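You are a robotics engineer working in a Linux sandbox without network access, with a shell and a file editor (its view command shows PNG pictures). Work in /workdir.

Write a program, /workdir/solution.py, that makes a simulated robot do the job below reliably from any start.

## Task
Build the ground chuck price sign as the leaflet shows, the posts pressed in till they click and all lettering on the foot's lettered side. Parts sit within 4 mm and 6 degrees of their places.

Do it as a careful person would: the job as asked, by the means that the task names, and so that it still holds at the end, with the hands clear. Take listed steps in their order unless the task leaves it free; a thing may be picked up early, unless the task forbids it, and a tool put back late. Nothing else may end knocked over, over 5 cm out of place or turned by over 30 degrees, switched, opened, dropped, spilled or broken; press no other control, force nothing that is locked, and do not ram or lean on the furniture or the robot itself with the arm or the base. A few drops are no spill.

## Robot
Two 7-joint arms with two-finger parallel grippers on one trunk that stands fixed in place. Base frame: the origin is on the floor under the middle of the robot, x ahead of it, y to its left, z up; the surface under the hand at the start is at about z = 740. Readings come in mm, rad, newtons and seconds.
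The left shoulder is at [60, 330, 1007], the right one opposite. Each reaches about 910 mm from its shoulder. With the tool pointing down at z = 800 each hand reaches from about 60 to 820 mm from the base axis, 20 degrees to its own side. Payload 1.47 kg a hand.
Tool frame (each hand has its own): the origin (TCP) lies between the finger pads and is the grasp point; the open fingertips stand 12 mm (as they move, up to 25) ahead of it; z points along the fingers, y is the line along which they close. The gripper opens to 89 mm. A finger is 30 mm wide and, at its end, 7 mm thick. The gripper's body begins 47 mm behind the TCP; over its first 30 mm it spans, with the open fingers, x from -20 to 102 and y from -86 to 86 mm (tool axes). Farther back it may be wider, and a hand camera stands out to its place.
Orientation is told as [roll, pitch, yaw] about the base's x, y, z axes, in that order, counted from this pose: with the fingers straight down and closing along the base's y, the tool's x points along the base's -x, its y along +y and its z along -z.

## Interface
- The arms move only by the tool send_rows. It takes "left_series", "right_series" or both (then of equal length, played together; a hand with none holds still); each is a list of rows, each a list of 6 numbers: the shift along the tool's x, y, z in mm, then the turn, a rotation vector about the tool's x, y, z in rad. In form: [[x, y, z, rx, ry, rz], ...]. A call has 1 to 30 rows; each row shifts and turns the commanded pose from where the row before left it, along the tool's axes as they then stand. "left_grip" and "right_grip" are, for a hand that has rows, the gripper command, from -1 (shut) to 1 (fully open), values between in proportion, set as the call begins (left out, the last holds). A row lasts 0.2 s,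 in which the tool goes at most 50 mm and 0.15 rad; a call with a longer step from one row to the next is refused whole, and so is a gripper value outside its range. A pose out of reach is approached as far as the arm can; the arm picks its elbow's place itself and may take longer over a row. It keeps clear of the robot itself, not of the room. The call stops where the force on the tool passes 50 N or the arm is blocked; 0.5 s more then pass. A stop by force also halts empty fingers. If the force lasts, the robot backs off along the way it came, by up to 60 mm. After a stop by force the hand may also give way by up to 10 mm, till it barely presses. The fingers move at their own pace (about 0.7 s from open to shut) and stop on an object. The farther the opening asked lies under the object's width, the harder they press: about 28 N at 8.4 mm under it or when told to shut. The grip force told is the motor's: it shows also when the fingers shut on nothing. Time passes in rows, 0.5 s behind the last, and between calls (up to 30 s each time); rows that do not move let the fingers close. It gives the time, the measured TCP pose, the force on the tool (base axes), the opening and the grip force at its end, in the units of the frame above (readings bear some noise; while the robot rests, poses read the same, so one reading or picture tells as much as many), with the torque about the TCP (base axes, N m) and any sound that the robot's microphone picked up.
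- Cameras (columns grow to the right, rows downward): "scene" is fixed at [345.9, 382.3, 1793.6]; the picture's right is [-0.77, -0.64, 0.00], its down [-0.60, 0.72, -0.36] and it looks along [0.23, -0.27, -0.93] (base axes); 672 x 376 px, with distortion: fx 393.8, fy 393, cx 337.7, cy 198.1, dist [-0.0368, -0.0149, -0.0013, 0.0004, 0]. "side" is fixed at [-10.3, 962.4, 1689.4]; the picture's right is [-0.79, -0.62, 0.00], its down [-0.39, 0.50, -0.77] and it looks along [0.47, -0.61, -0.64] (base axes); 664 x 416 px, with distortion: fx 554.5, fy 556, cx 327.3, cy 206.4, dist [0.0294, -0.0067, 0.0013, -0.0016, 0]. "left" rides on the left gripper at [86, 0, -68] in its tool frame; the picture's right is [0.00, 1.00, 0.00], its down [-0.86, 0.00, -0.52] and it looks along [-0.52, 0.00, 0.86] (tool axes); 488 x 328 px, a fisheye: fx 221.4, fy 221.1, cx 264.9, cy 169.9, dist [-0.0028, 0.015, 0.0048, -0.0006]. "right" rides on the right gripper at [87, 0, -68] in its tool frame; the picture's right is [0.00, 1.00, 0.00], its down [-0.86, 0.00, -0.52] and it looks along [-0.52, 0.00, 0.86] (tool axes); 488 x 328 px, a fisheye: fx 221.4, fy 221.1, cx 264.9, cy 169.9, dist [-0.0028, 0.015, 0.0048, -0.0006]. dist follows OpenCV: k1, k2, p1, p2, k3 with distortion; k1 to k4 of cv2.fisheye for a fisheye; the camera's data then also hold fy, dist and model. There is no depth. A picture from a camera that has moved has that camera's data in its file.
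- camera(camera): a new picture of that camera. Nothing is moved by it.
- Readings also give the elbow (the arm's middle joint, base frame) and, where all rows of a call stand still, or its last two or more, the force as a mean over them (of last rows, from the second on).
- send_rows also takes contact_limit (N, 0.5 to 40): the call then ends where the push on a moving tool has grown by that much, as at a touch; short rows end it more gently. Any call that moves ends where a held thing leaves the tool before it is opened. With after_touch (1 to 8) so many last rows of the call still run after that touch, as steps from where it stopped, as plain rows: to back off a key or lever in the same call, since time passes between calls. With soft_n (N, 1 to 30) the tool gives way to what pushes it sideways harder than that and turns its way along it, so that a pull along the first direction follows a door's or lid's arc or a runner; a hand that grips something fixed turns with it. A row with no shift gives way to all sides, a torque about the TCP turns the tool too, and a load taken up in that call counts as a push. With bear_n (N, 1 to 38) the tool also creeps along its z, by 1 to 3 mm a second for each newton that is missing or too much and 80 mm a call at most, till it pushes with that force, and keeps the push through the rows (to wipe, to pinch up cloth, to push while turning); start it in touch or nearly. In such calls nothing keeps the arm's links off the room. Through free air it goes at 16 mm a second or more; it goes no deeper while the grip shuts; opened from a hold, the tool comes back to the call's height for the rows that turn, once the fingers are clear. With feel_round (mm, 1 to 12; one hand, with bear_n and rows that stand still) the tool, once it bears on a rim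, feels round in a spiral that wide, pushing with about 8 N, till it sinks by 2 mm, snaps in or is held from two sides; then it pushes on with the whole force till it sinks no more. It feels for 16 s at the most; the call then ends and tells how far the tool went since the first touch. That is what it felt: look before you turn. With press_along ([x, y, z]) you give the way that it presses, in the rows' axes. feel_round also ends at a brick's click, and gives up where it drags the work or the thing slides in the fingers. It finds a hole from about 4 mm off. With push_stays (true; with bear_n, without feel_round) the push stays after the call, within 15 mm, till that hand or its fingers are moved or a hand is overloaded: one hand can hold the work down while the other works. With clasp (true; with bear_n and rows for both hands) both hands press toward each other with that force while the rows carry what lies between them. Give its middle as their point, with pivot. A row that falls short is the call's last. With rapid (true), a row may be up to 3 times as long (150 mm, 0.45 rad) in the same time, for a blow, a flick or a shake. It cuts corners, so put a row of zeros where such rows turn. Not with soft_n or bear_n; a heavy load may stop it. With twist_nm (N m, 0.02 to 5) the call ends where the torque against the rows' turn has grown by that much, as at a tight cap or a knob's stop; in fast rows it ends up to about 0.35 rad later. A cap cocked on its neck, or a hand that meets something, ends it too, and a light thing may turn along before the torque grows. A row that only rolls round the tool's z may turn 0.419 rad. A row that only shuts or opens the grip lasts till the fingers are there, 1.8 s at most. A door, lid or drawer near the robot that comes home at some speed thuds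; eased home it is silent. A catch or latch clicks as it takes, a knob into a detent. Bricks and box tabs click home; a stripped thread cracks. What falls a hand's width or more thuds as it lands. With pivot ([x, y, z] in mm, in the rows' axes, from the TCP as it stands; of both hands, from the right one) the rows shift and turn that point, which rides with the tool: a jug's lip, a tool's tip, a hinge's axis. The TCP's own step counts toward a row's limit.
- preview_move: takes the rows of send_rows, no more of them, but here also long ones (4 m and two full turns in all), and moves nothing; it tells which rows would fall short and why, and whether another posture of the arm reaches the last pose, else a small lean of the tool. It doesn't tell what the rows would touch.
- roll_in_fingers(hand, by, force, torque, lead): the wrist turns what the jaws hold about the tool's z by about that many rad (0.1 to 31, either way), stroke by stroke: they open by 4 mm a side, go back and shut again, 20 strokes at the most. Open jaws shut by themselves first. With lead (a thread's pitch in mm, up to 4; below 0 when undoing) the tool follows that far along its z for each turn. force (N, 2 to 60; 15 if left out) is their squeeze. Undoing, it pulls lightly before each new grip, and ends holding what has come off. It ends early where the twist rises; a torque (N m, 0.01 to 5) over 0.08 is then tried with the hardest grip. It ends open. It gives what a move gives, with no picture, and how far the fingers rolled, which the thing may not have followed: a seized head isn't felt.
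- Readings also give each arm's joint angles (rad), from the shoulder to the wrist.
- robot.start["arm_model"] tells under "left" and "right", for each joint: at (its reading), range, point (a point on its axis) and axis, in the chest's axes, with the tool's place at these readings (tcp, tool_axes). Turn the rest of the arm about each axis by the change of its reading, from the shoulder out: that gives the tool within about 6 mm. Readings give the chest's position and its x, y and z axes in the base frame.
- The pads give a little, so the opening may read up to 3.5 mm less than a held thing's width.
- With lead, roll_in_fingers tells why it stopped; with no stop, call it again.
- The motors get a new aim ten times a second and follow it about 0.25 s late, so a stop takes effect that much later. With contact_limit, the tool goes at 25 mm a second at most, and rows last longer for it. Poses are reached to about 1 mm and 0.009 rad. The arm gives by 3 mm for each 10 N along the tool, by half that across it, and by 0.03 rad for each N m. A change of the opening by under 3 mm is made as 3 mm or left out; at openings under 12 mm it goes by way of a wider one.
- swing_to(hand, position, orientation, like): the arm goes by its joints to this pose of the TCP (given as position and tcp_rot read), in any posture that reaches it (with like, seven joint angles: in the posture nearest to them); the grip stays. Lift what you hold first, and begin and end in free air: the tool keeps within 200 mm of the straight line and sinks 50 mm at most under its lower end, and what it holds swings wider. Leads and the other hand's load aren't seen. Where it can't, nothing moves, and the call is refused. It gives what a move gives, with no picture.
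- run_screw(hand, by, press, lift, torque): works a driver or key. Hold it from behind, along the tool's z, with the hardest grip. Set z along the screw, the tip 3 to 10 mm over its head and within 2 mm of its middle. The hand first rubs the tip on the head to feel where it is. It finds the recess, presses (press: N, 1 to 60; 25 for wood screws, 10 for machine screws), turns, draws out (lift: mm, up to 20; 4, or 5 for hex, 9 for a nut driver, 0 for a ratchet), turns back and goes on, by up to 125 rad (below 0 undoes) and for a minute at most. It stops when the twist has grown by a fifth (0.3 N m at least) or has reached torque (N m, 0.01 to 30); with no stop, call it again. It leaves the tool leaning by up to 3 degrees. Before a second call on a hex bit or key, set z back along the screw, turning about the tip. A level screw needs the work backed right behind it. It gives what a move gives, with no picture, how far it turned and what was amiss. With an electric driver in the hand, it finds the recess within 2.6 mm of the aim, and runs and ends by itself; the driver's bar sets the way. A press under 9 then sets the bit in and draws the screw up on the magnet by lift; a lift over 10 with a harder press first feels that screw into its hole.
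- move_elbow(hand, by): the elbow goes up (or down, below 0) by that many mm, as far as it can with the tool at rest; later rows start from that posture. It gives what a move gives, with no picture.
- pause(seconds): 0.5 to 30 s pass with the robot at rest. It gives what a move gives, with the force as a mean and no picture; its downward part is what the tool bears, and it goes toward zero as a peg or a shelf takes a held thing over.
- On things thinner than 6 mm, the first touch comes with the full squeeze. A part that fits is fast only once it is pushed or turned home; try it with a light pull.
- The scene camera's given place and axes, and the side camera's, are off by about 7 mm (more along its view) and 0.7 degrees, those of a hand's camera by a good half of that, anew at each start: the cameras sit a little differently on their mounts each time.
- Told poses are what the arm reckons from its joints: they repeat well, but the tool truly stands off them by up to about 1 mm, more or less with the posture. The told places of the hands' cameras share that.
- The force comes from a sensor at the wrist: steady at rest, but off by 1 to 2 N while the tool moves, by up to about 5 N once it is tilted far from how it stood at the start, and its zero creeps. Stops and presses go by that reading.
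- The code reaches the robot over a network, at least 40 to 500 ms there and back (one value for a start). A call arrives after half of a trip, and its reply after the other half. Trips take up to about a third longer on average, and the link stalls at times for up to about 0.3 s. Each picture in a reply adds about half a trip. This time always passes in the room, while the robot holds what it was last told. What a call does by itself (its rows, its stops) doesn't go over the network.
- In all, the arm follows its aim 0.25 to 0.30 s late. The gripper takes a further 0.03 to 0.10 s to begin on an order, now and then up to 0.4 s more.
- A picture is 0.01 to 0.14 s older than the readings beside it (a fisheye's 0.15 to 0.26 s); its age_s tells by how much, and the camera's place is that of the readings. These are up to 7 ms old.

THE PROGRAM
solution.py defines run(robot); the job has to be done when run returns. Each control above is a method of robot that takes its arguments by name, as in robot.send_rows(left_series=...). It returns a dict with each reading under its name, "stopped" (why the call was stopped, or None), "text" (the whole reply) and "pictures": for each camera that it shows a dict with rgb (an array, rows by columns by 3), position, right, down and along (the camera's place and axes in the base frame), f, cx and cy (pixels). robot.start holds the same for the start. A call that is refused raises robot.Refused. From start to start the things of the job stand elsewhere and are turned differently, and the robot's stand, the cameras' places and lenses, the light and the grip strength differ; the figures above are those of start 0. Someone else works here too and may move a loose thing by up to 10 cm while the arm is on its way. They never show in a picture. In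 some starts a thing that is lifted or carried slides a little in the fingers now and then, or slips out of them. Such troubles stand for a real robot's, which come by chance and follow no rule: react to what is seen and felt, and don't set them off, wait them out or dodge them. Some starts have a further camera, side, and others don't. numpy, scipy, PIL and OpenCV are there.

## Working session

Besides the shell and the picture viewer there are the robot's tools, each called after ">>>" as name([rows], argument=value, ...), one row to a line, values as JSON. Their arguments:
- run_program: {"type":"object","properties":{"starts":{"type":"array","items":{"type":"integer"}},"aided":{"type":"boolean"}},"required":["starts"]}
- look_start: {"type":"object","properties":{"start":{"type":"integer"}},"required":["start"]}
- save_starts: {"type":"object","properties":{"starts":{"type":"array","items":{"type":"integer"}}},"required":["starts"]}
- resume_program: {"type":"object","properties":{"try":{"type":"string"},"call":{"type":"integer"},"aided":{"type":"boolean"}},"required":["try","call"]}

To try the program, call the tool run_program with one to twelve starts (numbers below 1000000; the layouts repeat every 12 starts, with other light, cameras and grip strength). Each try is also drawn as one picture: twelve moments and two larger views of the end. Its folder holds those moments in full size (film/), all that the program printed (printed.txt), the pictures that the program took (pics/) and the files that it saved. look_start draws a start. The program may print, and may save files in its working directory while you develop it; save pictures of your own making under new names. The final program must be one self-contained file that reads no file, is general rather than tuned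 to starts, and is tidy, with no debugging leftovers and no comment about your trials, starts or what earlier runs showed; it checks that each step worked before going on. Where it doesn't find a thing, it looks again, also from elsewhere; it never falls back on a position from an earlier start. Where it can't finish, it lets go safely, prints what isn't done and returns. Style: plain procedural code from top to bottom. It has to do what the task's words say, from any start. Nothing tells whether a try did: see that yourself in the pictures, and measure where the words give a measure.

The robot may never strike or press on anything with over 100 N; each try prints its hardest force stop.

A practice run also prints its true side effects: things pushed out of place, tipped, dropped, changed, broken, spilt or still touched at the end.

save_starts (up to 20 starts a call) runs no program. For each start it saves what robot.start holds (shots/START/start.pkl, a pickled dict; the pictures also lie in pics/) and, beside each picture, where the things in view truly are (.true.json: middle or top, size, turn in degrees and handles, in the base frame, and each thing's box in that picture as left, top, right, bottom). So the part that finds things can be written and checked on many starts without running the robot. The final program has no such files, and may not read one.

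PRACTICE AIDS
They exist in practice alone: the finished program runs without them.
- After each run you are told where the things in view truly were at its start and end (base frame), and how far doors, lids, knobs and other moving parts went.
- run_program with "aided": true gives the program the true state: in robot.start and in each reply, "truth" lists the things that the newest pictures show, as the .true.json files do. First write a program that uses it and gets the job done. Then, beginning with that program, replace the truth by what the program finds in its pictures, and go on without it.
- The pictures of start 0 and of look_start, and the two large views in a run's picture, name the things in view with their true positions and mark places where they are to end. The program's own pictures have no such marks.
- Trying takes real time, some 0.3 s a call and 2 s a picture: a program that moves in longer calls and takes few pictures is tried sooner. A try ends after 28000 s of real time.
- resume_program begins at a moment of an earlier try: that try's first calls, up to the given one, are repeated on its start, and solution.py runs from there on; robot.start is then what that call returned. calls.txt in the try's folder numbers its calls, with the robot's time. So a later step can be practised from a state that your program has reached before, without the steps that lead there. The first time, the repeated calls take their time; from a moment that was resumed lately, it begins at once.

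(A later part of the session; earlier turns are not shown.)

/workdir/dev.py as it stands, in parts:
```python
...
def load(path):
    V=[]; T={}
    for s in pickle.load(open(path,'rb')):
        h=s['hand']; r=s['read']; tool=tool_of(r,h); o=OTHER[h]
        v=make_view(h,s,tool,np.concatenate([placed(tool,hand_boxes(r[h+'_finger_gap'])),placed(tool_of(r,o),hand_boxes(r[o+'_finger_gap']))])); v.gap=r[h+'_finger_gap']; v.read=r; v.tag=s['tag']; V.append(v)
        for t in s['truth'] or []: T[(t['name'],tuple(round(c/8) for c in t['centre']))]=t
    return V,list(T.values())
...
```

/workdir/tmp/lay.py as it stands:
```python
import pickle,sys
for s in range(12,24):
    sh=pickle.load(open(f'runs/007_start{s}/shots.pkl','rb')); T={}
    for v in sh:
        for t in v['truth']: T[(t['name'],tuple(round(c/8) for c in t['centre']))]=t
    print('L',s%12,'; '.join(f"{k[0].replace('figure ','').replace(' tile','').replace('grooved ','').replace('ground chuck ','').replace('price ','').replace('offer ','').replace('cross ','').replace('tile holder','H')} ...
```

```bash
cd /workdir; cat src/e_arms.py src/f_planning.py
```

```text
# ---------------------------------------------------------------- the arms' reach

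def arm_model(start, hand):
    """An arm's joints in the base frame, with the ranges that leave it some freedom."""
    model, chest = start['arm_model'][hand], axes_pose(start['chest position'], *start['chest axes'])
    low, high = np.array(model['range']).T + [[0.12], [-0.12]]
    low[[3, 5]], high[[3, 5]] = (0.4, -1.2), (2.5, 2.4)
    return Record(at=np.array(model['at']), low=low, high=high, points=put(chest, np.array(model['point'])),
                  axes=unit(np.array(model['axis']) @ chest[:3, :3].T),
                  tool=chest @ axes_pose(model['tcp'], *model['tool_axes']))


def forward(hand, q):
    """Tool poses, joint places and joint axes for postures q."""
    arm = S.arm[hand]
    R, shift = np.eye(3)[None], np.zeros((len(q), 3))
    points, axes = np.zeros((2, len(q), 7, 3))
    for k, (point, axis) in enumerate(zip(arm.points, arm.axes)):
        points[:, k], axes[:, k] = R @ point + shift, R @ axis
        K, angle = np.cross(np.eye(3), axis), (q[:, k] - arm.at[k])[:, None, None]
        R = R @ (np.eye(3) + np.sin(angle) * K + (1 - np.cos(angle)) * (K @ K))
        shift = points[:, k] - R @ point
    T = pose(shift)
    T[:, :3, :3] = R
    return T @ arm.tool, points, axes


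def first_postures(hand, tools, swivel=0.0):
    """Postures from which to seek these tool poses: the arm toward them, the last joint turned to suit."""
    arm = S.arm[hand]
    way = tools[:, :3, 3] - 200 * tools[:, :3, 2] - arm.points[1]
    q = np.tile([0, -0.1, swivel, 1.6, 0, 1.2, 0], (len(tools), 1))
    q[:, 0] = np.arctan2(way[:, 1], way[:, 0]) * arm.axes[0, 2] - swivel
    T, _, axes = forward(hand, q)
    q[:, 6] = np.arctan2((np.cross(T[:, :3, 0], tools[:, :3, 0]) * axes[:, 6]).sum(1), (T[:, :3, 0] * tools[:, :3, 0]).sum(1))
    return q


def inverse(hand, tools, q=None, swivel=0.0):
    """Postures that reach the tool poses, sought from q if given, and which of them do."""
    arm, anew = S.arm[hand], q is None
    q = first_postures(hand, tools, swivel) if anew else q.copy()
    rounds = 36 if anew else 12
    for k in range(rounds):
        T, points, axes = forward(hand, q)
        turn = Rotation.from_matrix(tools[:, :3, :3] @ T[:, :3, :3].swapaxes(1, 2)).as_rotvec()
        error = np.c_[tools[:, :3, 3] - T[:, :3, 3], 250 * turn]
        J = np.concatenate([np.cross(axes, T[:, None, :3, 3] - points), 250 * axes], -1)
        ease = 0.5 * (np.clip(q, arm.low + 0.15, arm.high - 0.15) - q) * (anew and k < rounds - 8)
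        ease[:, 2] += 0.25 * (swivel - q[:, 2]) * (anew and k < rounds // 2)
        J[((q <= arm.low) | (q >= arm.high)) & (np.sign(q) * (J @ error[..., None])[..., 0] > 0) & (k > rounds // 2)] = 0
        rest = error[..., None] - J.swapaxes(1, 2) @ ease[..., None]
        step = ease + (J @ np.linalg.solve(J.swapaxes(1, 2) @ J + 100 * np.eye(6), rest))[..., 0]
        q += step / np.maximum(1, abs(step).max(1, keepdims=True) / 0.4)
        if anew and k < rounds // 2:
            q[:, 6] = (q[:, 6] + np.pi) % (2 * np.pi) - np.pi
            q[:, :6] = q[:, :6].clip(arm.low[:6], arm.high[:6])
        else:
            q = q.clip(arm.low, arm.high)
    return q, norm(error, axis=1) < 1.0


def within_reach(hand, tools):
    """A quick test that rules out tool poses that are plainly too far."""
    way = tools[:, :3, 3] - 247 * tools[:, :3, 2] - S.arm[hand].points[1]
    along = (way * tools[:, :3, 2]).sum(1)
    return np.hypot(along, norm(way - along[:, None] * tools[:, :3, 2], axis=1) - 76) < 646


def strain(hand, q):
    """How awkward postures are."""
    arm = S.arm[hand]
    near_limit = np.clip(1 - np.minimum(q - arm.low, arm.high - q) / 0.3, 0, 1)
    return 0.7 * (near_limit ** 2).sum(1) + 0.15 * q[:, 2] ** 2 + 0.08 * q[:, 4] ** 2


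def link_boxes(hand, q):
    """The arm from the shoulder to the flange, as rounded rods."""
    T, points, _ = forward(hand, q)
    behind = points[:, 6] - 100 * T[:, :3, 2]
    return np.stack([rods(points[:, 1], points[:, 3], 68), rods(points[:, 3], points[:, 5], 64),
                     rods(points[:, 5], behind, 52), rods(behind, points[:, 6] - 40 * T[:, :3, 2], 45)], 1)


def tool_now(hand):
    T = pose(S.now[hand + '_position'])
    T[:3, :3] = Rotation.from_euler('xyz', S.now[hand + '_tcp_rot']).as_matrix()
    return T @ POINTING_DOWN


def posture_now(hand):
    return np.array(S.now[hand + '_joint angles'])


def gap_now(hand):
    return S.now[hand + '_finger_gap']


def load_boxes(hand):
    """The hand and what it holds, in the tool frame."""
    held = S.held[hand]
    boxes = hand_boxes(gap_now(hand))
    return np.concatenate([boxes, placed(inv(held.grip), held.item.shape.boxes)]) if held else boxes


def arm_boxes(hand, loaded=True):
    on_tool = load_boxes(hand) if loaded else hand_boxes(gap_now(hand))
    return np.concatenate([link_boxes(hand, posture_now(hand)[None])[0], placed(tool_now(hand), on_tool)])


def obstacles(leaving_out=None):
    """The room and all things that no hand holds."""
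    away = [leaving_out] + [held.item for held in S.held.values() if held]
    return np.concatenate([ROOM, boxes_of([t for t in S.things if all(t is not a for a in away)])])


def postures(hand, tools, ways_out, on_tool, fixed, margin):
    """For tool poses that are entered and left in a straight line: a cost (infinite where the hand or the arm
    would not reach or not keep clear), and the postures at the inner and the outer end of that line."""
    outer = pose(ways_out) @ tools
    cost, inner_q, outer_q = np.full(len(tools), np.inf), np.zeros((len(tools), 7)), np.zeros((len(tools), 7))
    k = np.flatnonzero(within_reach(hand, tools) & within_reach(hand, outer))
    room = np.full(len(tools), 12.0)
    for share in np.linspace(0, 1, 1 + int(np.ceil(norm(ways_out, axis=-1).max(initial=0) / 22))):
        between = tools[k] + share * (outer[k] - tools[k])
        room[k] = np.minimum(room[k], clearance(placed(between, on_tool), fixed, 12 + margin) - margin)
        k = k[room[k] > 0]
    for swivel in (0, -0.8, 0.8):
        if not len(k):
            break
        q, reached = inverse(hand, tools[k], swivel=swivel)
        q_out, reached_out = inverse(hand, outer[k], q)
        good = reached & reached_out & (abs(q - q_out).max(1) < 1)
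        for end in (q, q_out):
            good[good] = clearance(link_boxes(hand, end[good])[:, 1:], fixed) > 12
        cost[k[good]] = (np.maximum(strain(hand, q), strain(hand, q_out)) + 0.8 * (1 - room[k] / 12) ** 2)[good]
        inner_q[k], outer_q[k], k = q, q_out, k[~good]
    return Record(cost=cost, inner=inner_q, outer=outer_q)


# ---------------------------------------------------------------- moving

def act(control, **arguments):
    """Works one of the robot's controls, takes in its readings, and notices when a held part has gone."""
    S.now = getattr(S.robot, control)(**arguments)
    S.clicks += sum('heard' in line and ('snap' in line or 'click' in line) for line in S.now['text'].split('\n'))
    for hand, held in S.held.items():
        if held:
            held.item.T = tool_now(hand) @ inv(held.grip)
            if gap_now(hand) < max(1.3, held.width - 6) or hand + '_series' in arguments and 'left the tool' in (S.now['stopped'] or ''):
                S.held[hand] = None
                held.item.lost = True
                raise Setback(f'the {held.item.kind} slipped out of the {hand} hand')
    return S.now['stopped']


def straight(hand, goal, speed=40.0, **options):
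    """Moves the tool in a straight line; returns why it stopped short, or None."""
    start = tool_now(hand)
    step = step_between(start, goal)
    count = int(max(1, np.ceil(norm(step[:3]) / speed), np.ceil(norm(step[3:]) / 0.12)))
    shares = np.linspace(0, 1, count + 1)[:, None]
    way = pose(shares * step[:3], shares * step[3:])
    rows = [step_between(a, b).tolist() for a, b in zip(way, way[1:])]
    for first in range(0, count, 30):
        stopped = act('send_rows', **{hand + '_series': rows[first:first + 30]}, **options)
        if stopped:
            return stopped
    return None


def shift(hand, by, speed=40.0, **options):
    return straight(hand, pose(by) @ tool_now(hand), speed, **options)


def set_gap(hand, gap):
    act('send_rows', **{hand + '_series': [[0.0] * 6], hand + '_grip': float(np.clip(2 * gap / OPEN - 1, -1, 1))})


def path_room(hand, path, fixed):
    """How clear the arm keeps on a path through postures, beyond what it needs; it may be close at the two ends."""
    q = np.concatenate([np.linspace(a, b, 2 + int(abs(b - a).max() / 0.06)) for a, b in zip(path, path[1:])])
    tools = forward(hand, q)[0]
    room = np.minimum(clearance(link_boxes(hand, q)[:, 1:], fixed, 45), clearance(placed(tools, load_boxes(hand)), fixed, 45))
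    gone = np.r_[0, np.cumsum(abs(np.diff(q, axis=0)).max(1))]
    needed = np.minimum(30, np.minimum(room[0] - 3 + 25 * gone, room[-1] - 3 + 25 * (gone[-1] - gone)))
    return (room - needed).min()


def raised(hand, q, height):
    """A posture with the tool higher and nearer to the shoulder, if there is one."""
    tool = forward(hand, q[None])[0]
    inward = unit((S.arm[hand].points[1] - tool[0, :3, 3]) * [1, 1, 0])
    for back in (0, 0.4, 1):
        higher, reached = inverse(hand, pose(height * (Z + back * inward)) @ tool, q[None])
        if reached[0]:
            return higher[0]
    return q


def find_path(hand, goal, fixed):
    """Postures that lead from the present one to the goal, clear of everything."""
    start = posture_now(hand)
    if path_room(hand, [start, goal], fixed) >= 0:
        return [start, goal]
    starts, goals = ([[]] + [[raised(hand, q, height)] for height in (70, 150, 240)] for q in (start, goal))
    high = np.array([0, -0.6, 0, 1.5, 0, 1.5, 0])
    middles = [[]] + [[np.where([1, 0, 0, 0, 0, 0, 1], q, high) for q in (start, goal)], [S.parked[hand]]]
    for middle, first, last in sorted(product(range(3), range(4), range(4)), key=lambda c: (c[0], c[1] + c[2]))[1:]:
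        path = [start, *starts[first], *middles[middle], *goals[last], goal]
        if path_room(hand, path, fixed) >= 0:
            return path
    return None


def swing(hand, a, b):
    """Swings from posture a to posture b, in stretches short enough for the arm to keep to the line between them."""
    for q in np.linspace(a, b, 1 + int(np.ceil(max(abs(b - a)[:4].max() / 0.7, abs(b - a)[4:].max() / 1.6, 0.1))))[1:]:
        tool = forward(hand, q[None])[0][0]
        angles = Rotation.from_matrix((tool @ POINTING_DOWN)[:3, :3]).as_euler('xyz')
        try:
            stopped = act('swing_to', hand=hand, position=tool[:3, 3].tolist(), orientation=angles.tolist(), like=q.tolist())
        except S.robot.Refused as refusal:
            stopped = str(refusal)
        if stopped:
            raise Setback(f'the {hand} arm could not swing: {stopped}')


def travel(hand, goal):
    """Takes an arm through free air to a posture; the other arm makes way if it has to."""
    other = OTHER[hand]
    path = find_path(hand, goal, np.concatenate([obstacles(), arm_boxes(other)]))
    if path is None and not is_parked(other):
        way_home = find_path(other, S.parked[other], np.concatenate([obstacles(), arm_boxes(hand)])) or []
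        for a, b in zip(way_home, way_home[1:]):
            swing(other, a, b)
        path = find_path(hand, goal, np.concatenate([obstacles(), arm_boxes(other)]))
    if path is None:
        raise Setback(f'the {hand} arm has no free way')
    for a, b in zip(path, path[1:]):
        swing(hand, a, b)


def is_parked(hand):
    return abs(posture_now(hand) - S.parked[hand])[:6].max() < 0.15


def park(hand):
    if not is_parked(hand):
        travel(hand, np.r_[S.parked[hand][:6], posture_now(hand)[6].clip(-2.8, 2.8)])


# ---------------------------------------------------------------- choosing grips and viewpoints

SPARE_GAP = 14.0  # how much wider than a part the fingers open round it
RISE = 70.0  # how far over a resting part a hand stops to look, and how far it lifts it
MEETING = np.array([400.0, 0, 960])
# Each part's height in the finished sign, and how far it goes down in touch with its neighbours to get there.
SEATS = {'post': (14, 22), 'rail': (36, 139), 'tile': (46, 12), 'panel': (110, 65), 'bar': (163, 12), 'flag': (182, 11)}


def list_grips(kind):
    """All sensible grips on a kind of part: tool poses in the part's frame, widths and costs."""
    pad = np.array(list(product(np.arange(-14, 15, 2.0), [0], np.arange(-37, 0, 2.0))))
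    solid, grips = SHAPES[kind], []
    for block, axes in GRIP_BLOCKS[kind]:
        for axis, turn, sign, tilt in product(axes, (1, 2), (-1, 1), np.radians([0, 10, -10, 20, -20, 32, -32, 45, -45, 58, -58])):
            closing, inward = np.eye(3)[axis], sign * np.eye(3)[(axis + turn) % 3]
            along = np.cross(closing, inward)
            width, depth, length = 2 * abs(np.array([closing, inward, along])) @ block[4, :3]
            tilted = axes_pose((0, 0, 0), along, closing, inward) @ pose(turn=tilt * Y)
            points = put(tilted, pad)
            bites = [depth - 1.6] if depth < 13 else [b for b in (13, 17, 23, 32, 42) if b < depth - 1]
            offsets = np.unique(np.linspace(-1, 1, 7 if length > 100 else 5) * np.clip(length / 2 - 12, 0, 66))
            for bite, offset in product(bites, offsets):
                sunk = bite - np.cos(tilt) - 15 * abs(np.sin(tilt))
                touching = points[points @ inward + sunk + np.cos(tilt) > 0]
                tip_at = block[:3, 3] + (sunk + np.cos(tilt) - depth / 2) * inward + (offset - touching.mean(0) @ along) * along
                area = 4 * np.sum(distance_to(points + tip_at, block[None]) < 0)
                lever = abs((tip_at + touching.mean(0) - solid.middle)[0]) * (kind != 'tile')
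                cost = 2.5 * max(0, 1 - area / 450) ** 2 + 0.6 * abs(tilt) + lever / 60 + 0.4 * (width > 50)
                for side in (np.eye(4), FACING_AWAY):
                    grips.append((pose(tip_at) @ tilted @ side @ pose(-tip(width) * Z), width, cost if area > 50 else np.inf))
    T, width, cost = map(np.array, zip(*grips))
    for w in np.unique(width):
        cost[(width == w) & (clearance(placed(T, hand_boxes(w)[6:]), solid.boxes) < 3)] = np.inf
    good = np.isfinite(cost)
    return Record(T=T[good], width=width[good], cost=cost[good])


def finger_room(width, spare=SPARE_GAP):
    """The space a hand takes while it closes on a part, or opens from it."""
    return np.concatenate([hand_boxes(min(OPEN, width + spare)), hand_boxes(width)[:2]])


def rate_grips(hand, grips, T, rise, fixed, spare=SPARE_GAP):
    """Costs and postures for taking or leaving a part at pose T, straight from above, by each of the grips."""
    tools = T @ grips.T
    out = Record(cost=np.full(len(tools), np.inf), inner=np.zeros((len(tools), 7)), outer=np.zeros((len(tools), 7)))
    for width in np.unique(grips.width):
        k = np.flatnonzero((grips.width == width) & (tools[:, 2, 2] < -0.4))
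        rated = postures(hand, tools[k], rise * Z, finger_room(width, spare), fixed, 1.0)
        out.cost[k], out.inner[k], out.outer[k] = rated.cost + grips.cost[k], rated.inner, rated.outer
    return out


def arrival(kind):
    """How far over its seat a part arrives."""
    return {'tile': 82, 'rail': 165}.get(kind, SEATS[kind][1] + 40)


def seats_of(item, x):
    """The poses that count as seated at a place along the sign, in the foot's frame."""
    seat = pose([x, 0, SEATS[item.kind][0]])
    return [seat] if item.shape.text else [seat, seat @ FACING_AWAY]


def seating_costs(hand, item, x, grips):
    """For each grip, what it costs to seat the part with it."""
    return np.min([rate_grips(hand, grips, S.foot.T @ seat, arrival(item.kind), obstacles(item)).cost
                   for seat in seats_of(item, x)], 0)


def some_of(grips, k):
    return Record(T=grips.T[k], width=grips.width[k], cost=grips.cost[k])


def cheapest(cost, most):
    k = np.argsort(cost)[:most]
    return k[np.isfinite(cost[k])]


def room_for_two(grip, width, others):
    """How clear a second hand, at each of the other grips, keeps of a hand at this grip while one comes and one goes."""
    def swept(T, w):
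        return np.concatenate([placed(T @ pose(-back * Z), finger_room(w)) for back in (0, 35)], -3)
    room = np.zeros(len(others.T))
    for w in np.unique(others.width):
        room[others.width == w] = clearance(swept(others.T[others.width == w], w), swept(grip, width), 12)
    return room


def handover_costs(grip, width, takers, taker_costs):
    room = room_for_two(grip, width, takers)
    return np.where(room > 3.5, taker_costs + 1.5 * (1 - room / 12) ** 2, np.inf)


def plan_pick(item, places, shunned=()):
    """The best hand and grip to pick up a part that is to go to one of these places along the sign. Seating it with
    the same grip is best, handing it over next best, and laying it down for another grip the last resort."""
    grips, options = S.grips[item.kind], []
    seating = {hand: [seating_costs(hand, item, x, grips) for x in places] for hand in HANDS}
    for hand, spare in product(HANDS, (SPARE_GAP, 7)):
        picking = rate_grips(hand, grips, item.T, RISE, obstacles(item), spare)
        own = picking.cost + 0.6 * (spare < SPARE_GAP) + [sum(s == (hand, k) for s in shunned) for k in range(len(grips.T))]
        onward = np.minimum(np.max(seating[hand], 0), 20.0)
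        takers = [cheapest(cost, 60) for cost in seating[OTHER[hand]]]
        for k in cheapest(own, 70) if all(map(len, takers)) and (own + onward).min() > 5 else ():
            onward[k] = min(onward[k], 4 + max(handover_costs(grips.T[k], grips.width[k], some_of(grips, t), cost[t]).min()
                                               for t, cost in zip(takers, seating[OTHER[hand]])))
        options += [Record(cost=own[k] + onward[k], hand=hand, index=k, grip=grips.T[k], width=grips.width[k], spare=spare,
                           posture=picking.outer[k]) for k in cheapest(own + onward, 1)]
    return min(options, key=lambda o: o.cost, default=None)


def meeting_poses(item, count=1500):
    """Poses in all orientations for a part in the free air between the arms."""
    turns = Rotation.random(count, random_state=1).as_rotvec()
    places = MEETING + np.random.default_rng(1).uniform(-1, 1, (count, 3)) * [50, 70, 30]
    return pose(places, turns) @ pose(-item.shape.middle)


def unhandiness(hand, tools):
    """How far tools point from down, ahead and toward the other arm."""
    handy = unit(np.array([0.45, -0.7 * np.sign(S.arm[hand].points[1, 1]), -0.55]))
    return 1 - tools[..., :3, 2] @ handy


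def effort(hand, q):
    return 0.12 * norm(q - posture_now(hand), axis=-1)


def plan_handover(giver, x):
    """Where the hands meet, and the grip by which the other hand takes the part to seat it."""
    held, taker = S.held[giver], OTHER[giver]
    grips, fixed = S.grips[held.item.kind], obstacles()
    cost = seating_costs(taker, held.item, x, grips)
    k = cheapest(cost, 200)
    cost = handover_costs(held.grip, held.width, some_of(grips, k), cost[k])
    meetings = meeting_poses(held.item)
    for index in k[cheapest(cost, 6)]:
        grip, width = grips.T[index], grips.width[index]
        T = meetings[cheapest(unhandiness(giver, meetings @ held.grip) ** 2 + unhandiness(taker, meetings @ grip) ** 2, 120)]
        giving, taking = (postures(hand, T @ g, -back * (T @ g)[:, :3, 2], hand_boxes(OPEN), fixed, 35)
                          for hand, g, back in ((giver, held.grip, 60), (taker, grip, RISE)))
        for n in cheapest(giving.cost + taking.cost + effort(giver, giving.inner) + effort(taker, taking.outer), 40):
            arms = link_boxes(giver, giving.inner[[n]]), link_boxes(taker, taking.inner[[n]])
            if clearance(arms[0], arms[1][0]) > 25 and clearance(placed(T[n], held.item.shape.boxes), fixed) > 25:
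                return Record(grip=grip, width=width, giving=giving.inner[n], taking=taking.outer[n])
    return None


def viewpoints(point, facing, cone, distances):
    """Tool poses whose camera looks at a point from within a cone round a direction, with a cost for each."""
    rng = np.random.default_rng(2)
    out = unit(rng.normal(size=(6000, 3)))
    out = out[out @ facing > np.cos(cone)][:260]
    distance = rng.uniform(*distances, len(out))
    across = unit(np.cross(rng.normal(size=out.shape) * 0.45 + unit(Z + X), -out))
    tools = pose(point + distance[:, None] * out)
    tools[:, :3, :3] = np.stack([np.cross(across, -out), across, -out], -1)
    tools = tools @ pose(turn=0.36 * Y) @ pose(-MOUNT[:3, 3])
    return tools, distance / 120 + 3 * (1 - out @ facing)


def plan_view(hand, points, facing, cone, distances=(190, 330), extra=np.zeros((0, 5, 4)), screens=None):
    """The best posture from which a hand's camera sees these points, or None."""
    tools, cost = viewpoints(points.mean(0), unit(facing), cone, distances)
    fixed = np.concatenate([obstacles(), arm_boxes(OTHER[hand]), extra])
    rated = postures(hand, tools, 0 * Z, load_boxes(hand), fixed, 30)
    cost = cost + rated.cost + effort(hand, rated.inner)
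    for k in np.flatnonzero(np.isfinite(cost)):
        in_the_way = np.concatenate([fixed if screens is None else screens, placed(tools[k], load_boxes(hand))])
        hidden = blocked((tools[k] @ MOUNT)[:3, 3], points, in_the_way).mean()
        cost[k] += 6 * hidden if hidden < 0.7 else np.inf
    return next((Record(hand=hand, posture=rated.inner[k], cost=cost[k]) for k in cheapest(cost, 1)), None)
```

```bash
cd /workdir; cat dev.py tmp/d1.py tmp/p1.py; cat solution.py; ls runs runs/007_start12; ./py tmp/lay.py | head -80
```

```text
import sys; sys.path.insert(0,'/workdir')
import pickle, numpy as np, cv2, sign
from sign import *
np.set_printoptions(suppress=True,linewidth=200,precision=2)
def tool_of(r,h):
    T=pose(r[h+'_position']); T[:3,:3]=Rotation.from_euler('xyz',r[h+'_tcp_rot']).as_matrix()@POINTING_DOWN[:3,:3]; return T
def load(path):
    V=[]; T={}
    for s in pickle.load(open(path,'rb')):
        h=s['hand']; r=s['read']; tool=tool_of(r,h); o=OTHER[h]
        v=make_view(h,s,tool,np.concatenate([placed(tool,hand_boxes(r[h+'_finger_gap'])),placed(tool_of(r,o),hand_boxes(r[o+'_finger_gap']))])); v.gap=r[h+'_finger_gap']; v.read=r; v.tag=s['tag']; V.append(v)
        for t in s['truth'] or []: T[(t['name'],tuple(round(c/8) for c in t['centre']))]=t
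    return V,list(T.values())
def kind_of(n):
    for a,b in(('holder',n),(' round','spare panel'),('panel','panel'),('tile','tile'),('post','post'),('rail','rail'),('bar','bar'),('flag','flag'),('foot','foot'),('leaflet','leaflet')):
        if a in n: return b
def true_thing(t):
    k=kind_of(t['name'])
    if k not in SHAPES: return None
    T=pose(t['centre'],np.radians(t['yaw'])*Z)@pose(turn=np.radians(t['tilt'])*X)@pose(-SHAPES[k].middle)
    b=thing(k,T); b.name=t['name']; return b
def overlay(v,things,sc=2,crop=None,gam=.7):
    im=cv2.resize((255*v.rgb[:,:,::-1]**gam).astype(np.uint8),None,fx=sc,fy=sc,interpolation=cv2.INTER_CUBIC)
    for t in things:
        e=visible_edges(v,t,boxes_of([o for o in things if o is not t]))
        if len(e)<1: continue
        tm=edge_terms(v,inv(camera_of(v))@t.T,e,2)
        for p,w in zip(tm.pixels,tm.match/tm.worth): cv2.circle(im,tuple(int(round(x*16)) for x in (p+.5)*sc-.5),11,(0,255,0) if w>.4 else (255,0,255),-1,cv2.LINE_AA,4)
    return np.ascontiguousarray(im[::-1,::-1])
def mont(ims,cols,out='/workdir/tmp/a.png'):
    ims=list(ims)
    while len(ims)%cols: ims.append(np.zeros_like(ims[0]))
    cv2.imwrite(out,np.vstack([np.hstack(ims[i:i+cols]) for i in range(0,len(ims),cols)]))
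from dev import *
import time
M=pickle.load(open('tmp/fmounts.pkl','rb'))
for s in map(int,sys.argv[1:]):
    V,TR=load(f'runs/007_start{s}/shots.pkl'); th=[b for b in map(true_thing,TR) if b]; V=V[:12]
    S.mount={h:M[s,h] for h in HANDS}; S.table_colour={h:table_colour([v for v in V if v.hand==h]) for h in HANDS}
    f=find(scan(V,WHOLE_TABLE),['foot'],[],least=.15); true_up_mounts(V,f); TM=pickle.load(open('tmp/mounts.pkl','rb')); 
    t0=time.time(); sp=scan(V,WHOLE_TABLE); print(s); K=[]
    def go(kinds,n=1,**k):
        for _ in range(n):
            t0=time.time(); b=find(sp,kinds,K,**k)
            if b is None: return
            K.append(b); c=put(b.T,b.shape.middle)[0]; t=min([t for t in th if t.shape.colours==b.shape.colours] or th,key=lambda t:norm(put(t.T,t.shape.middle)[0]-c))
            ang=np.degrees(np.arccos(np.clip((b.T[:3,:3]*t.T[:3,:3]).sum(0),-1,1))); bad=norm(c-put(t.T,t.shape.middle)[0])>2.5 or b.quality<.55 or b.kind!=t.kind or (b.kind=='tile' and ang[2]>5)
            if bad and b.kind not in('post holder','leaflet'): print(f'  {b.kind:13s}{t.name:20s}',c.round(0),c-put(t.T,t.shape.middle)[0],np.degrees(np.arccos(np.clip((b.T[:3,:3]*t.T[:3,:3]).sum(0),-1,1))).round(0),round(b.quality,2),round(time.time()-t0,1))
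    go(['foot']); go(['leaflet'],least=0); go(['panel']); go(['spare panel']); go(['flag'])
    for b in K[2:5]:
        h=thing(b.kind.split()[-1]+' holder',b.T@pose([0,0,740-b.T[2,3]])); best_fit(best_views(V,h),[h],K,ON_TABLE); K.append(h)
    go(['tile'],10); go(['bar','rail'],3); go(['tile holder','post holder'],8)
    print('   ',' '.join(f'{b.kind[:2]+b.kind[-1]}{b.quality:.2f}' for b in K[2:8]))
    for h in [k for k in K if k.kind=='post holder']:
        P=posts_in(h,V,K); print('   posts',[(round(p.quality,2),round(min(norm(middle_of(p)-middle_of(t)) for t in th if t.kind=='post'),1)) for p in P])
from dev import *
import time
def setup(s):
    st=pickle.load(open(f'shots/{s%12}/start.pkl','rb')); S.now=dict(st); S.arm={h:arm_model(st,h) for h in HANDS}; S.held={h:None for h in HANDS}
    V,TR=load(f'runs/007_start{s}/shots.pkl'); S.mount={h:MOUNT for h in HANDS}
    try: S.things=pickle.load(open(f'tmp/things{s}.pkl','rb'))
    except FileNotFoundError:
        S.things=[b for b in map(true_thing,[t for t in TR if t['name'] not in('leaflet','post holder')]) if b]
        M=pickle.load(open('tmp/mounts.pkl','rb')); S.mount={h:M[s,h] for h in HANDS}; V=V[:12]; S.table_colour={h:table_colour([v for v in V if v.hand==h]) for h in HANDS}; sp=scan(V,WHOLE_TABLE)
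        L=find(sp,['leaflet'],S.things,0); L.T=L.T@FACING_AWAY if L.T[0,1]<0 else L.T; L.name='leaflet'; S.things.append(L); H=find(sp,['post holder'],S.things); H.name='ph'; S.things.append(H)
        pickle.dump(S.things,open(f'tmp/things{s}.pkl','wb'))
    S.foot=[t for t in S.things if t.kind=='foot'][0]
    S.parked={h:inverse(h,(pose([300,sg*560,1040],sg*1.57*Z)@POINTING_DOWN)[None])[0][0] for h,sg in zip(HANDS,(1,-1))}
    for h in HANDS: setq(h,S.parked[h])
def setq(h,q):
    T=forward(h,q[None])[0][0]; S.now[h+'_joint angles']=q; S.now[h+'_position']=T[:3,3]; S.now[h+'_tcp_rot']=Rotation.from_matrix((T@POINTING_DOWN)[:3,:3]).as_euler('xyz')
if __name__=='__main__':
  t0=time.time(); S.grips={k:list_grips(k) for k in GRIP_BLOCKS}; print({k:len(g.T) for k,g in S.grips.items()},time.time()-t0)
  for s in map(int,sys.argv[1:]):
    setup(s); print('==',s)
    N={'dollar':'$','three':'3','point':'.','nine':'9','eight':'8'}
    jobs=[(t,x) for t,x in zip(sorted([t for t in S.things if t.kind=='post'],key=lambda t:-t.T[1,3]),SOCKETS)]+[(t,0) for t in S.things if t.kind=='rail']
    jobs+=[(t,SLOTS[v]) for k,v in N.items() for t in S.things if k in t.name]+[(t,0) for k in('panel','bar','flag') for t in S.things if t.kind==k]
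    for t,x in jobs:
        t0=time.time(); p=plan_pick(t,[x]); msg=''
        if p is not None:
            T=t.T@p.grip; msg=f'{p.hand} c{p.cost:.1f} w{p.width:.0f} sp{p.spare:.0f} tilt{np.degrees(np.arccos(-T[2,2])):.0f} path{len(find_path(p.hand,p.posture,obstacles()) or [])}'
            if 4<p.cost and not np.isfinite(seating_costs(p.hand,t,x,some_of(S.grips[t.kind],[p.index])))[0]:
                S.held[p.hand]=Record(item=t,grip=p.grip,width=p.width); h=plan_handover(p.hand,x); S.held[p.hand]=None; msg+=' HANDOVER '+('none' if h is None else f'{(forward(p.hand,h.giving[None])[0][0,:3,2]).round(1)} {(forward(OTHER[p.hand],h.taking[None])[0][0,:3,2]).round(1)}')
        print(f'  {t.name:19s}',msg or 'NONE',f'{time.time()-t0:.1f}s'); t.T=S.foot.T@seats_of(t,x)[0]
import sys,os
sys.path.insert(0,'/workdir')
from lib0 import *
def run(robot):
    init(robot); L,Rr='left','right'
    for x,yl,yr in((400,520,0),(400,300,-220),(400,80,-450),(620,80,-450),(620,300,-220),(620,520,0)):
        both([x,yl,1010],E(0,5,0),[x,yr,1010],E(0,5,0)); wait(); shot(L,'survey'); shot(Rr,'survey'); info(L); info(Rr)
    y0=[t for s in SHOTS for t in s['truth'] if t['name']=='tile holder'][0]['centre'][1]
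    y0=round((y0+330)/50)*50
    both([400,520,1010],E(),[400,-300,1010],E())
    for h,sg in((L,1),(Rr,-1)):
        for pi,ya in((0,0),(10,60),(0,120),(0,180)):
            view(h,[580,y0+sg*(60 if sg>0 else 130),760],270,pi,sg*ya,'cal',zs=930); SHOTS.pop(); wait(); shot(h,'cal')
        move(h,[480,sg*300,980],E(0,0,sg*90)); move(h,[320,sg*430,980],E())
    for h,sg in((L,1),(Rr,-1)):
        for g in(89,0):
            move(h,[320,sg*430,780]); grip(h,g); move(h,[320,sg*430,745],contact_limit=3,step=3); info(h,f'touch {g}')
        move(h,[320,sg*430,850])
    dump()
runs:
002_start0
004_start0
005_start4
006_start4
007_start12
007_start13
007_start14
007_start15
007_start16
007_start17
007_start18
007_start19
007_start20
007_start21
007_start22
007_start23

runs/007_start12:
calls.txt
film
film.png
pics
printed.txt
shots.pkl
solution.py
L 0 bar 733,433 y-88; dollar 381,-215 y12 t90; eight 730,-96 y175 t90; nine 710,24 y-95 t90; three 586,-316 y-175 t90; flag holder 725,142 y-111; post 817,-51 y-82; post 825,-110 y-82; panel 594,387 y-87; ground round panel 508,430 y-90; flag 725,142 y-111; panel holder 508,430 y-90; panel holder 594,387 y-87; point 588,-197 y-106; rail 663,366 y91; sign foot 608,100 y-90; H 528,-230 y-90; H 633,-230 y-90
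L 1 bar 746,345 y-90; dollar 400,-152 y-87 t90; eight 886,-245 y137 t90; nine 403,-106 y119 t90; three 681,-311 y5 t90; flag holder 727,-96 y-73; post 738,-295 y-90; post 738,-235 y-90; panel 606,301 y-93; ground round panel 508,330 y-90; flag 727,-96 y-73; panel holder 508,330 y-90; panel holder 606,301 y-93; point 465,12 y100 t90; rail 688,382 y100; sign foot 608,0 y-90; H 528,-330 y-90; H 633,-330 y-90
L 2 bar 735,459 y-95; dollar 819,-206 y147 t90; eight 421,-7 y179 t90; nine 558,-439 y47 t90; three 625,-403 y59; flag holder 742,101 y-116; post 728,-196 y-94; post 732,-136 y-94; panel 599,466 y-83; ground round panel 508,430 y-90; flag 742,101 y-116; panel holder 508,430 y-90; panel holder 599,466 y-83; point 580,-252 y-167 t90; rail 676,472 y-90; sign foot 608,100 y-90; H 528,-230 y-90; H 633,-230 y-90
L 3 bar 754,362 y-91; dollar 423,-86 y120 t90; eight 631,-562 y102 t90; nine 457,52 y122 t90; three 383,-342 y-72 t90; flag holder 718,12 y-100; post 726,-179 y-75; post 741,-237 y-75; panel 607,333 y-83; ground round panel 508,330 y-90; flag 718,12 y-100; panel holder 508,330 y-90; panel holder 607,333 y-83; point 815,-1 y-48 t90; post holder 750,-271 y-75; rail 693,395 y101; sign foot 608,0 y-90; H 528,-330 y-90; H 633,-330 y-90
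L 4 bar 730,313 y-92; dollar 426,-289 y7 t90; eight 330,-70 y-44 t90; nine 849,-278 y-128 t90; three 588,-310 y51; flag holder 724,78 y-112; post 716,-312 y-94; post 720,-252 y-94; panel 583,282 y-87; ground round panel 508,330 y-90; flag 724,78 y-112; panel holder 508,330 y-90; panel holder 583,282 y-87; point 566,-520 y126 t90; rail 652,280 y-94; sign foot 608,0 y-90; H 528,-330 y-90; H 633,-330 y-90
L 5 bar 740,426 y-95; dollar 633,-61 y-95 t90; eight 413,-95 y-167 t90; nine 688,-413 y162 t90; three 404,-212 y6 t90; flag holder 724,174 y-87; post 842,-74 y-93; post 845,-14 y-93; panel 596,446 y-82; ground round panel 508,430 y-90; flag 724,174 y-87; panel holder 508,430 y-90; panel holder 596,446 y-82; point 461,53 y-63 t90; rail 681,385 y-87; sign foot 608,100 y-90; H 528,-230 y-90; H 633,-230 y-90
L 6 bar 739,444 y-85; dollar 386,-45 y-111 t90; eight 628,-337 y-76 t90; nine 523,133 y-9 t90; three 731,68 y-173 t90; flag holder 723,192 y-103; post 761,-113 y-92; post 763,-53 y-92; panel 592,535 y-94; ground round panel 508,530 y-90; flag 723,192 y-103; panel holder 508,530 y-90; panel holder 592,535 y-94; point 482,255 y-171 t90; rail 670,564 y82; sign foot 608,200 y-90; H 514,-165 y-80; H 633,-130 y-90
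L 7 bar 734,300 y-87; dollar 461,-58 y-129 t90; eight 702,-247 y3 t90; nine 716,-60 y-167 t90; three 374,-109 y27 t90; flag holder 722,59 y-96; post 826,-239 y-108; post 844,-182 y-108; panel 608,356 y-87; ground round panel 508,330 y-90; leaflet 879,169 y-93; flag 722,59 y-96; panel holder 508,330 y-90; panel holder 608,356 y-87; point 361,-344 y124 t90; rail 679,275 y-84; sign foot 608,0 y-90; H 528,-330 y-90; H 633,-330 y-90
L 8 bar 765,381 y97; dollar 449,-221 y-23 t90; eight 467,-319 y64 t72; nine 481,90 y146 t90; three 608,-460 y121 t90; flag holder 755,64 y-65; post 718,-217 y-96; post 724,-158 y-96; panel 592,390 y-97; ground round panel 508,380 y-90; flag 755,64 y-65; panel holder 508,380 y-90; panel holder 592,390 y-97; point 886,-160 y22 t90; post holder 714,-252 y-96; rail 671,350 y-85; sign foot 608,50 y-90; H 528,-280 y-90; H 633,-280 y-90
L 9 bar 747,417 y-83; dollar 714,-49 y-88 t90; eight 498,-36 y-63 t90; nine 420,-73 y172 t90; three 909,-189 y159 t90; flag holder 732,91 y-100; post 726,-276 y-84; post 733,-336 y-84; panel 614,330 y-94; ground round panel 508,330 y-90; flag 732,91 y-100; panel holder 508,330 y-90; panel holder 614,330 y-94; point 426,34 y96 t90; rail 682,355 y-90; sign foot 608,0 y-90; H 528,-330 y-90; H 633,-330 y-90
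L 10 bar 755,375 y92; dollar 515,-543 y-113 t90; eight 718,-146 y136 t90; nine 481,-127 y83 t90; three 339,-83 y33 t90; flag holder 760,37 y-109; post 707,-291 y-82; post 715,-350 y-82; panel 611,301 y-99; ground round panel 508,330 y-90; flag 760,37 y-109; panel holder 508,330 y-90; panel holder 611,301 y-99; point 858,-182 y175 t90; post holder 720,-385 y-82; rail 695,331 y-95; sign foot 608,0 y-90; H 528,-330 y-90; H 633,-330 y-90
L 11 bar 754,454 y-88; dollar 471,242 y-145 t90; eight 432,-199 y-42 t90; nine 579,-149 y166 t90; three 592,-22 y85 t90; flag holder 727,169 y-114; post 811,-76 y-98; post 819,-16 y-98; panel 593,464 y-91; ground round panel 508,480 y-90; flag 727,169 y-114; panel holder 508,480 y-90; panel holder 593,464 y-91; point 455,27 y74 t90; rail 676,470 y97; sign foot 608,150 y-90; H 528,-180 y-90; H 633,-180 y-90
```

View /workdir/start0/pics/000_scene.png

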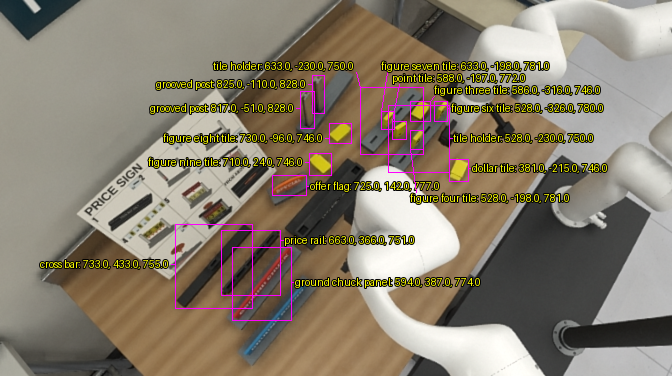

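```bash
cd /workdir; ls tmp | head -100; cat tmp/ms.py; python - <<'E'
import pickle
for p in ('runs/004_start0','runs/005_start4','runs/007_start12'):
    s=pickle.load(open(p+'/shots.pkl','rb')); print(p,[(i,x['hand'][0],x['tag']) for i,x in enumerate(s)])
E
cat lib0.py
```

```text
a.png
b.png
c1.py
c2.py
c3.py
c4.py
d1.py
d2.py
d3.py
d4.py
d5.py
fmounts.pkl
k1.py
l1.py
lay.py
m1.py
m2.py
m3.py
m4.pkl
mont.py
mounts.pkl
ms.py
o1.txt
o2.txt
p1.py
sum.py
things12.pkl
things18.pkl
import cv2,sys,pickle,numpy as np
# ms.py pkl out cols scale idx...
sh=pickle.load(open(sys.argv[1],'rb')); cols=int(sys.argv[3]); sc=float(sys.argv[4])
ims=[]
for i in map(int,sys.argv[5:]):
    im=sh[i]['rgb'][::-1,::-1,::-1]
    im=(255*(im/255.)**0.7).astype(np.uint8)
    im=cv2.resize(im,None,fx=sc,fy=sc,interpolation=cv2.INTER_CUBIC); cv2.putText(im,f"{i} {sh[i]['tag']}",(4,16),0,0.55,(0,0,255),2); ims.append(im)
while len(ims)%cols: ims.append(np.zeros_like(ims[0]))
cv2.imwrite(sys.argv[2],np.vstack([np.hstack(ims[i:i+cols]) for i in range(0,len(ims),cols)]))
runs/004_start0 [(0, 'r', 'gap'), (1, 'r', 'gap'), (2, 'r', 'gap'), (3, 'r', 'gap'), (4, 'r', 'gap'), (5, 'r', 'gap'), (6, 'r', 'gap'), (7, 'r', 'gap'), (8, 'r', 'foot'), (9, 'r', 'foot'), (10, 'r', 'foot'), (11, 'r', 'foot'), (12, 'r', 'foot'), (13, 'r', 'foot'), (14, 'r', 'socket'), (15, 'r', 'socket'), (16, 'r', 'tile'), (17, 'r', 'tile'), (18, 'r', 'tile'), (19, 'r', 'four'), (20, 'r', 'posts'), (21, 'r', 'posts'), (22, 'r', 'posts')]
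runs/005_start4 [(0, 'l', 'parts'), (1, 'l', 'parts'), (2, 'l', 'parts'), (3, 'l', 'parts'), (4, 'l', 'parts'), (5, 'l', 'parts'), (6, 'l', 'parts'), (7, 'l', 'foot'), (8, 'l', 'foot'), (9, 'l', 'foot'), (10, 'l', 'flag'), (11, 'l', 'bar held'), (12, 'r', 'bar under'), (13, 'r', 'bar under'), (14, 'l', 'flag held'), (15, 'l', 'flag held'), (16, 'r', 'flag'), (17, 'r', 'flag'), (18, 'r', 'flag'), (19, 'r', 'post'), (20, 'r', 'post held'), (21, 'r', 'post held'), (22, 'r', 'post held'), (23, 'l', 'post side'), (24, 'l', 'post side'), (25, 'r', 'post hover'), (26, 'r', 'post in'), (27, 'r', 'post in'), (28, 'r', 'post done')]
runs/007_start12 [(0, 'l', 'survey'), (1, 'r', 'survey'), (2, 'l', 'survey'), (3, 'r', 'survey'), (4, 'l', 'survey'), (5, 'r', 'survey'), (6, 'l', 'survey'), (7, 'r', 'survey'), (8, 'l', 'survey'), (9, 'r', 'survey'), (10, 'l', 'survey'), (11, 'r', 'survey'), (12, 'l', 'cal'), (13, 'l', 'cal'), (14, 'l', 'cal'), (15, 'l', 'cal'), (16, 'r', 'cal'), (17, 'r', 'cal'), (18, 'r', 'cal'), (19, 'r', 'cal')]
import numpy as np, cv2, pickle, os, sys
from scipy.spatial.transform import Rotation as Rot
R0=np.diag([-1.,1,-1])
def rpy2R(r): return Rot.from_euler('xyz',r).as_matrix()@R0
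def R2rpy(R): return Rot.from_matrix(R@R0).as_euler('xyz')
S={}
def init(robot):
    S['robot']=robot; S['r']=robot.start
def pose(h):
    r=S['r']; return np.array(r[h+'_position'],float), rpy2R(r[h+'_tcp_rot'])
def rows_to(p0,Ra,p1,Rb,step=45,turn=0.14):
    rv=Rot.from_matrix(Ra.T@Rb).as_rotvec()
    n=int(max(1,np.ceil(np.linalg.norm(p1-p0)/step),np.ceil(np.linalg.norm(rv)/turn)))
    rows=[];R=Ra
    for i in range(n):
        rows.append([float(v) for v in np.r_[R.T@(p1-p0)/n,rv/n]])
        R=R@Rot.from_rotvec(rv/n).as_matrix()
    return rows
def move(h,p,R=None,grip=None,step=45,**k):
    p0,Ra=pose(h)
    if R is None: R=Ra
    rows=rows_to(p0,Ra,np.array(p,float),R,step)
    while rows:
        a={h+'_series':rows[:30]}; rows=rows[30:]
        if grip is not None: a[h+'_grip']=grip
        r=S['robot'].send_rows(**a,**k); S['r']=r
        if r['stopped']: print('stopped',r['stopped']); break
    return r
def snap(c):
    r=S['robot'].camera(camera=c); return r
def E(roll=0,pitch=0,yaw=0): return rpy2R(np.radians([roll,pitch,yaw]))
SHOTS=[]
def shot(h,tag=''):
    r=S['robot'].camera(camera=h); p=dict(r['pictures'][h]); rr=S['r']
    p['tag']=tag; p['hand']=h; p['read']={k:v for k,v in rr.items() if k not in('pictures','text')}; p['truth']=r.get('truth')
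    SHOTS.append(p); return p
def dump(): pickle.dump(SHOTS,open('shots.pkl','wb'))
def rest(h,n=2,**k):
    r=S['robot'].send_rows(**{h+'_series':[[0]*6]*n},**k); S['r']=r; return r
def lookat(h,target,dist,pitch,yaw,roll=0):
    R=E(roll,pitch,yaw); cam=np.array(target)-dist*(R@[-.517,0,.856]); return cam-R@[86.5,0,-67.5],R
def info(h,tag=''):
    r=S['r']; print(tag,r[h+'_position'],r[h+'_tcp_rot'],'F',r[h+'_contact_force'],'gap',r[h+'_finger_gap'],r[h+'_grip_force'],'stop',r['stopped'],[l for l in r['text'].split('\n') if not l.startswith(('left_','right_','time_s','chest','left joints','right joints'))])
def grip(h,mm):
    r=rest(h,1,**{h+'_grip':float(np.clip(mm/44.4-1,-1,1))}); return r
def view(h,t,d,pi,ya,tag,roll=0,zs=940):
    p,R=lookat(h,t,d,pi,ya,roll)
    p0,_=pose(h)
    if p0[2]<zs: move(h,[p0[0],p0[1],zs])
    move(h,[p[0],p[1],max(p[2],zs)],R)
    r=move(h,p,R); SHOTS.append(0) if tag=="cal" else (wait(),shot(h,tag))
    if np.linalg.norm(pose(h)[0]-p)>4: info(h,'short '+tag)
def both(pl,Rl,pr,Rr):
    rows={}
    for h,p,R in(('left',pl,Rl),('right',pr,Rr)):
        p0,Ra=pose(h); rows[h]=rows_to(p0,Ra,np.array(p,float),R)
    n=max(map(len,rows.values()))
    for h in rows: rows[h]+=[[0]*6]*(n-len(rows[h]))
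    for k in range(0,n,30):
        S['r']=S['robot'].send_rows(left_series=rows['left'][k:k+30],right_series=rows['right'][k:k+30])
def wait(): S['r']=S['robot'].pause(seconds=.5)
```

```bash
cd /workdir; python tmp/ms.py runs/005_start4/shots.pkl tmp/a.png 3 1.0 0 3 7 11 14 16 20 23 28
```

```text
(no output)
```

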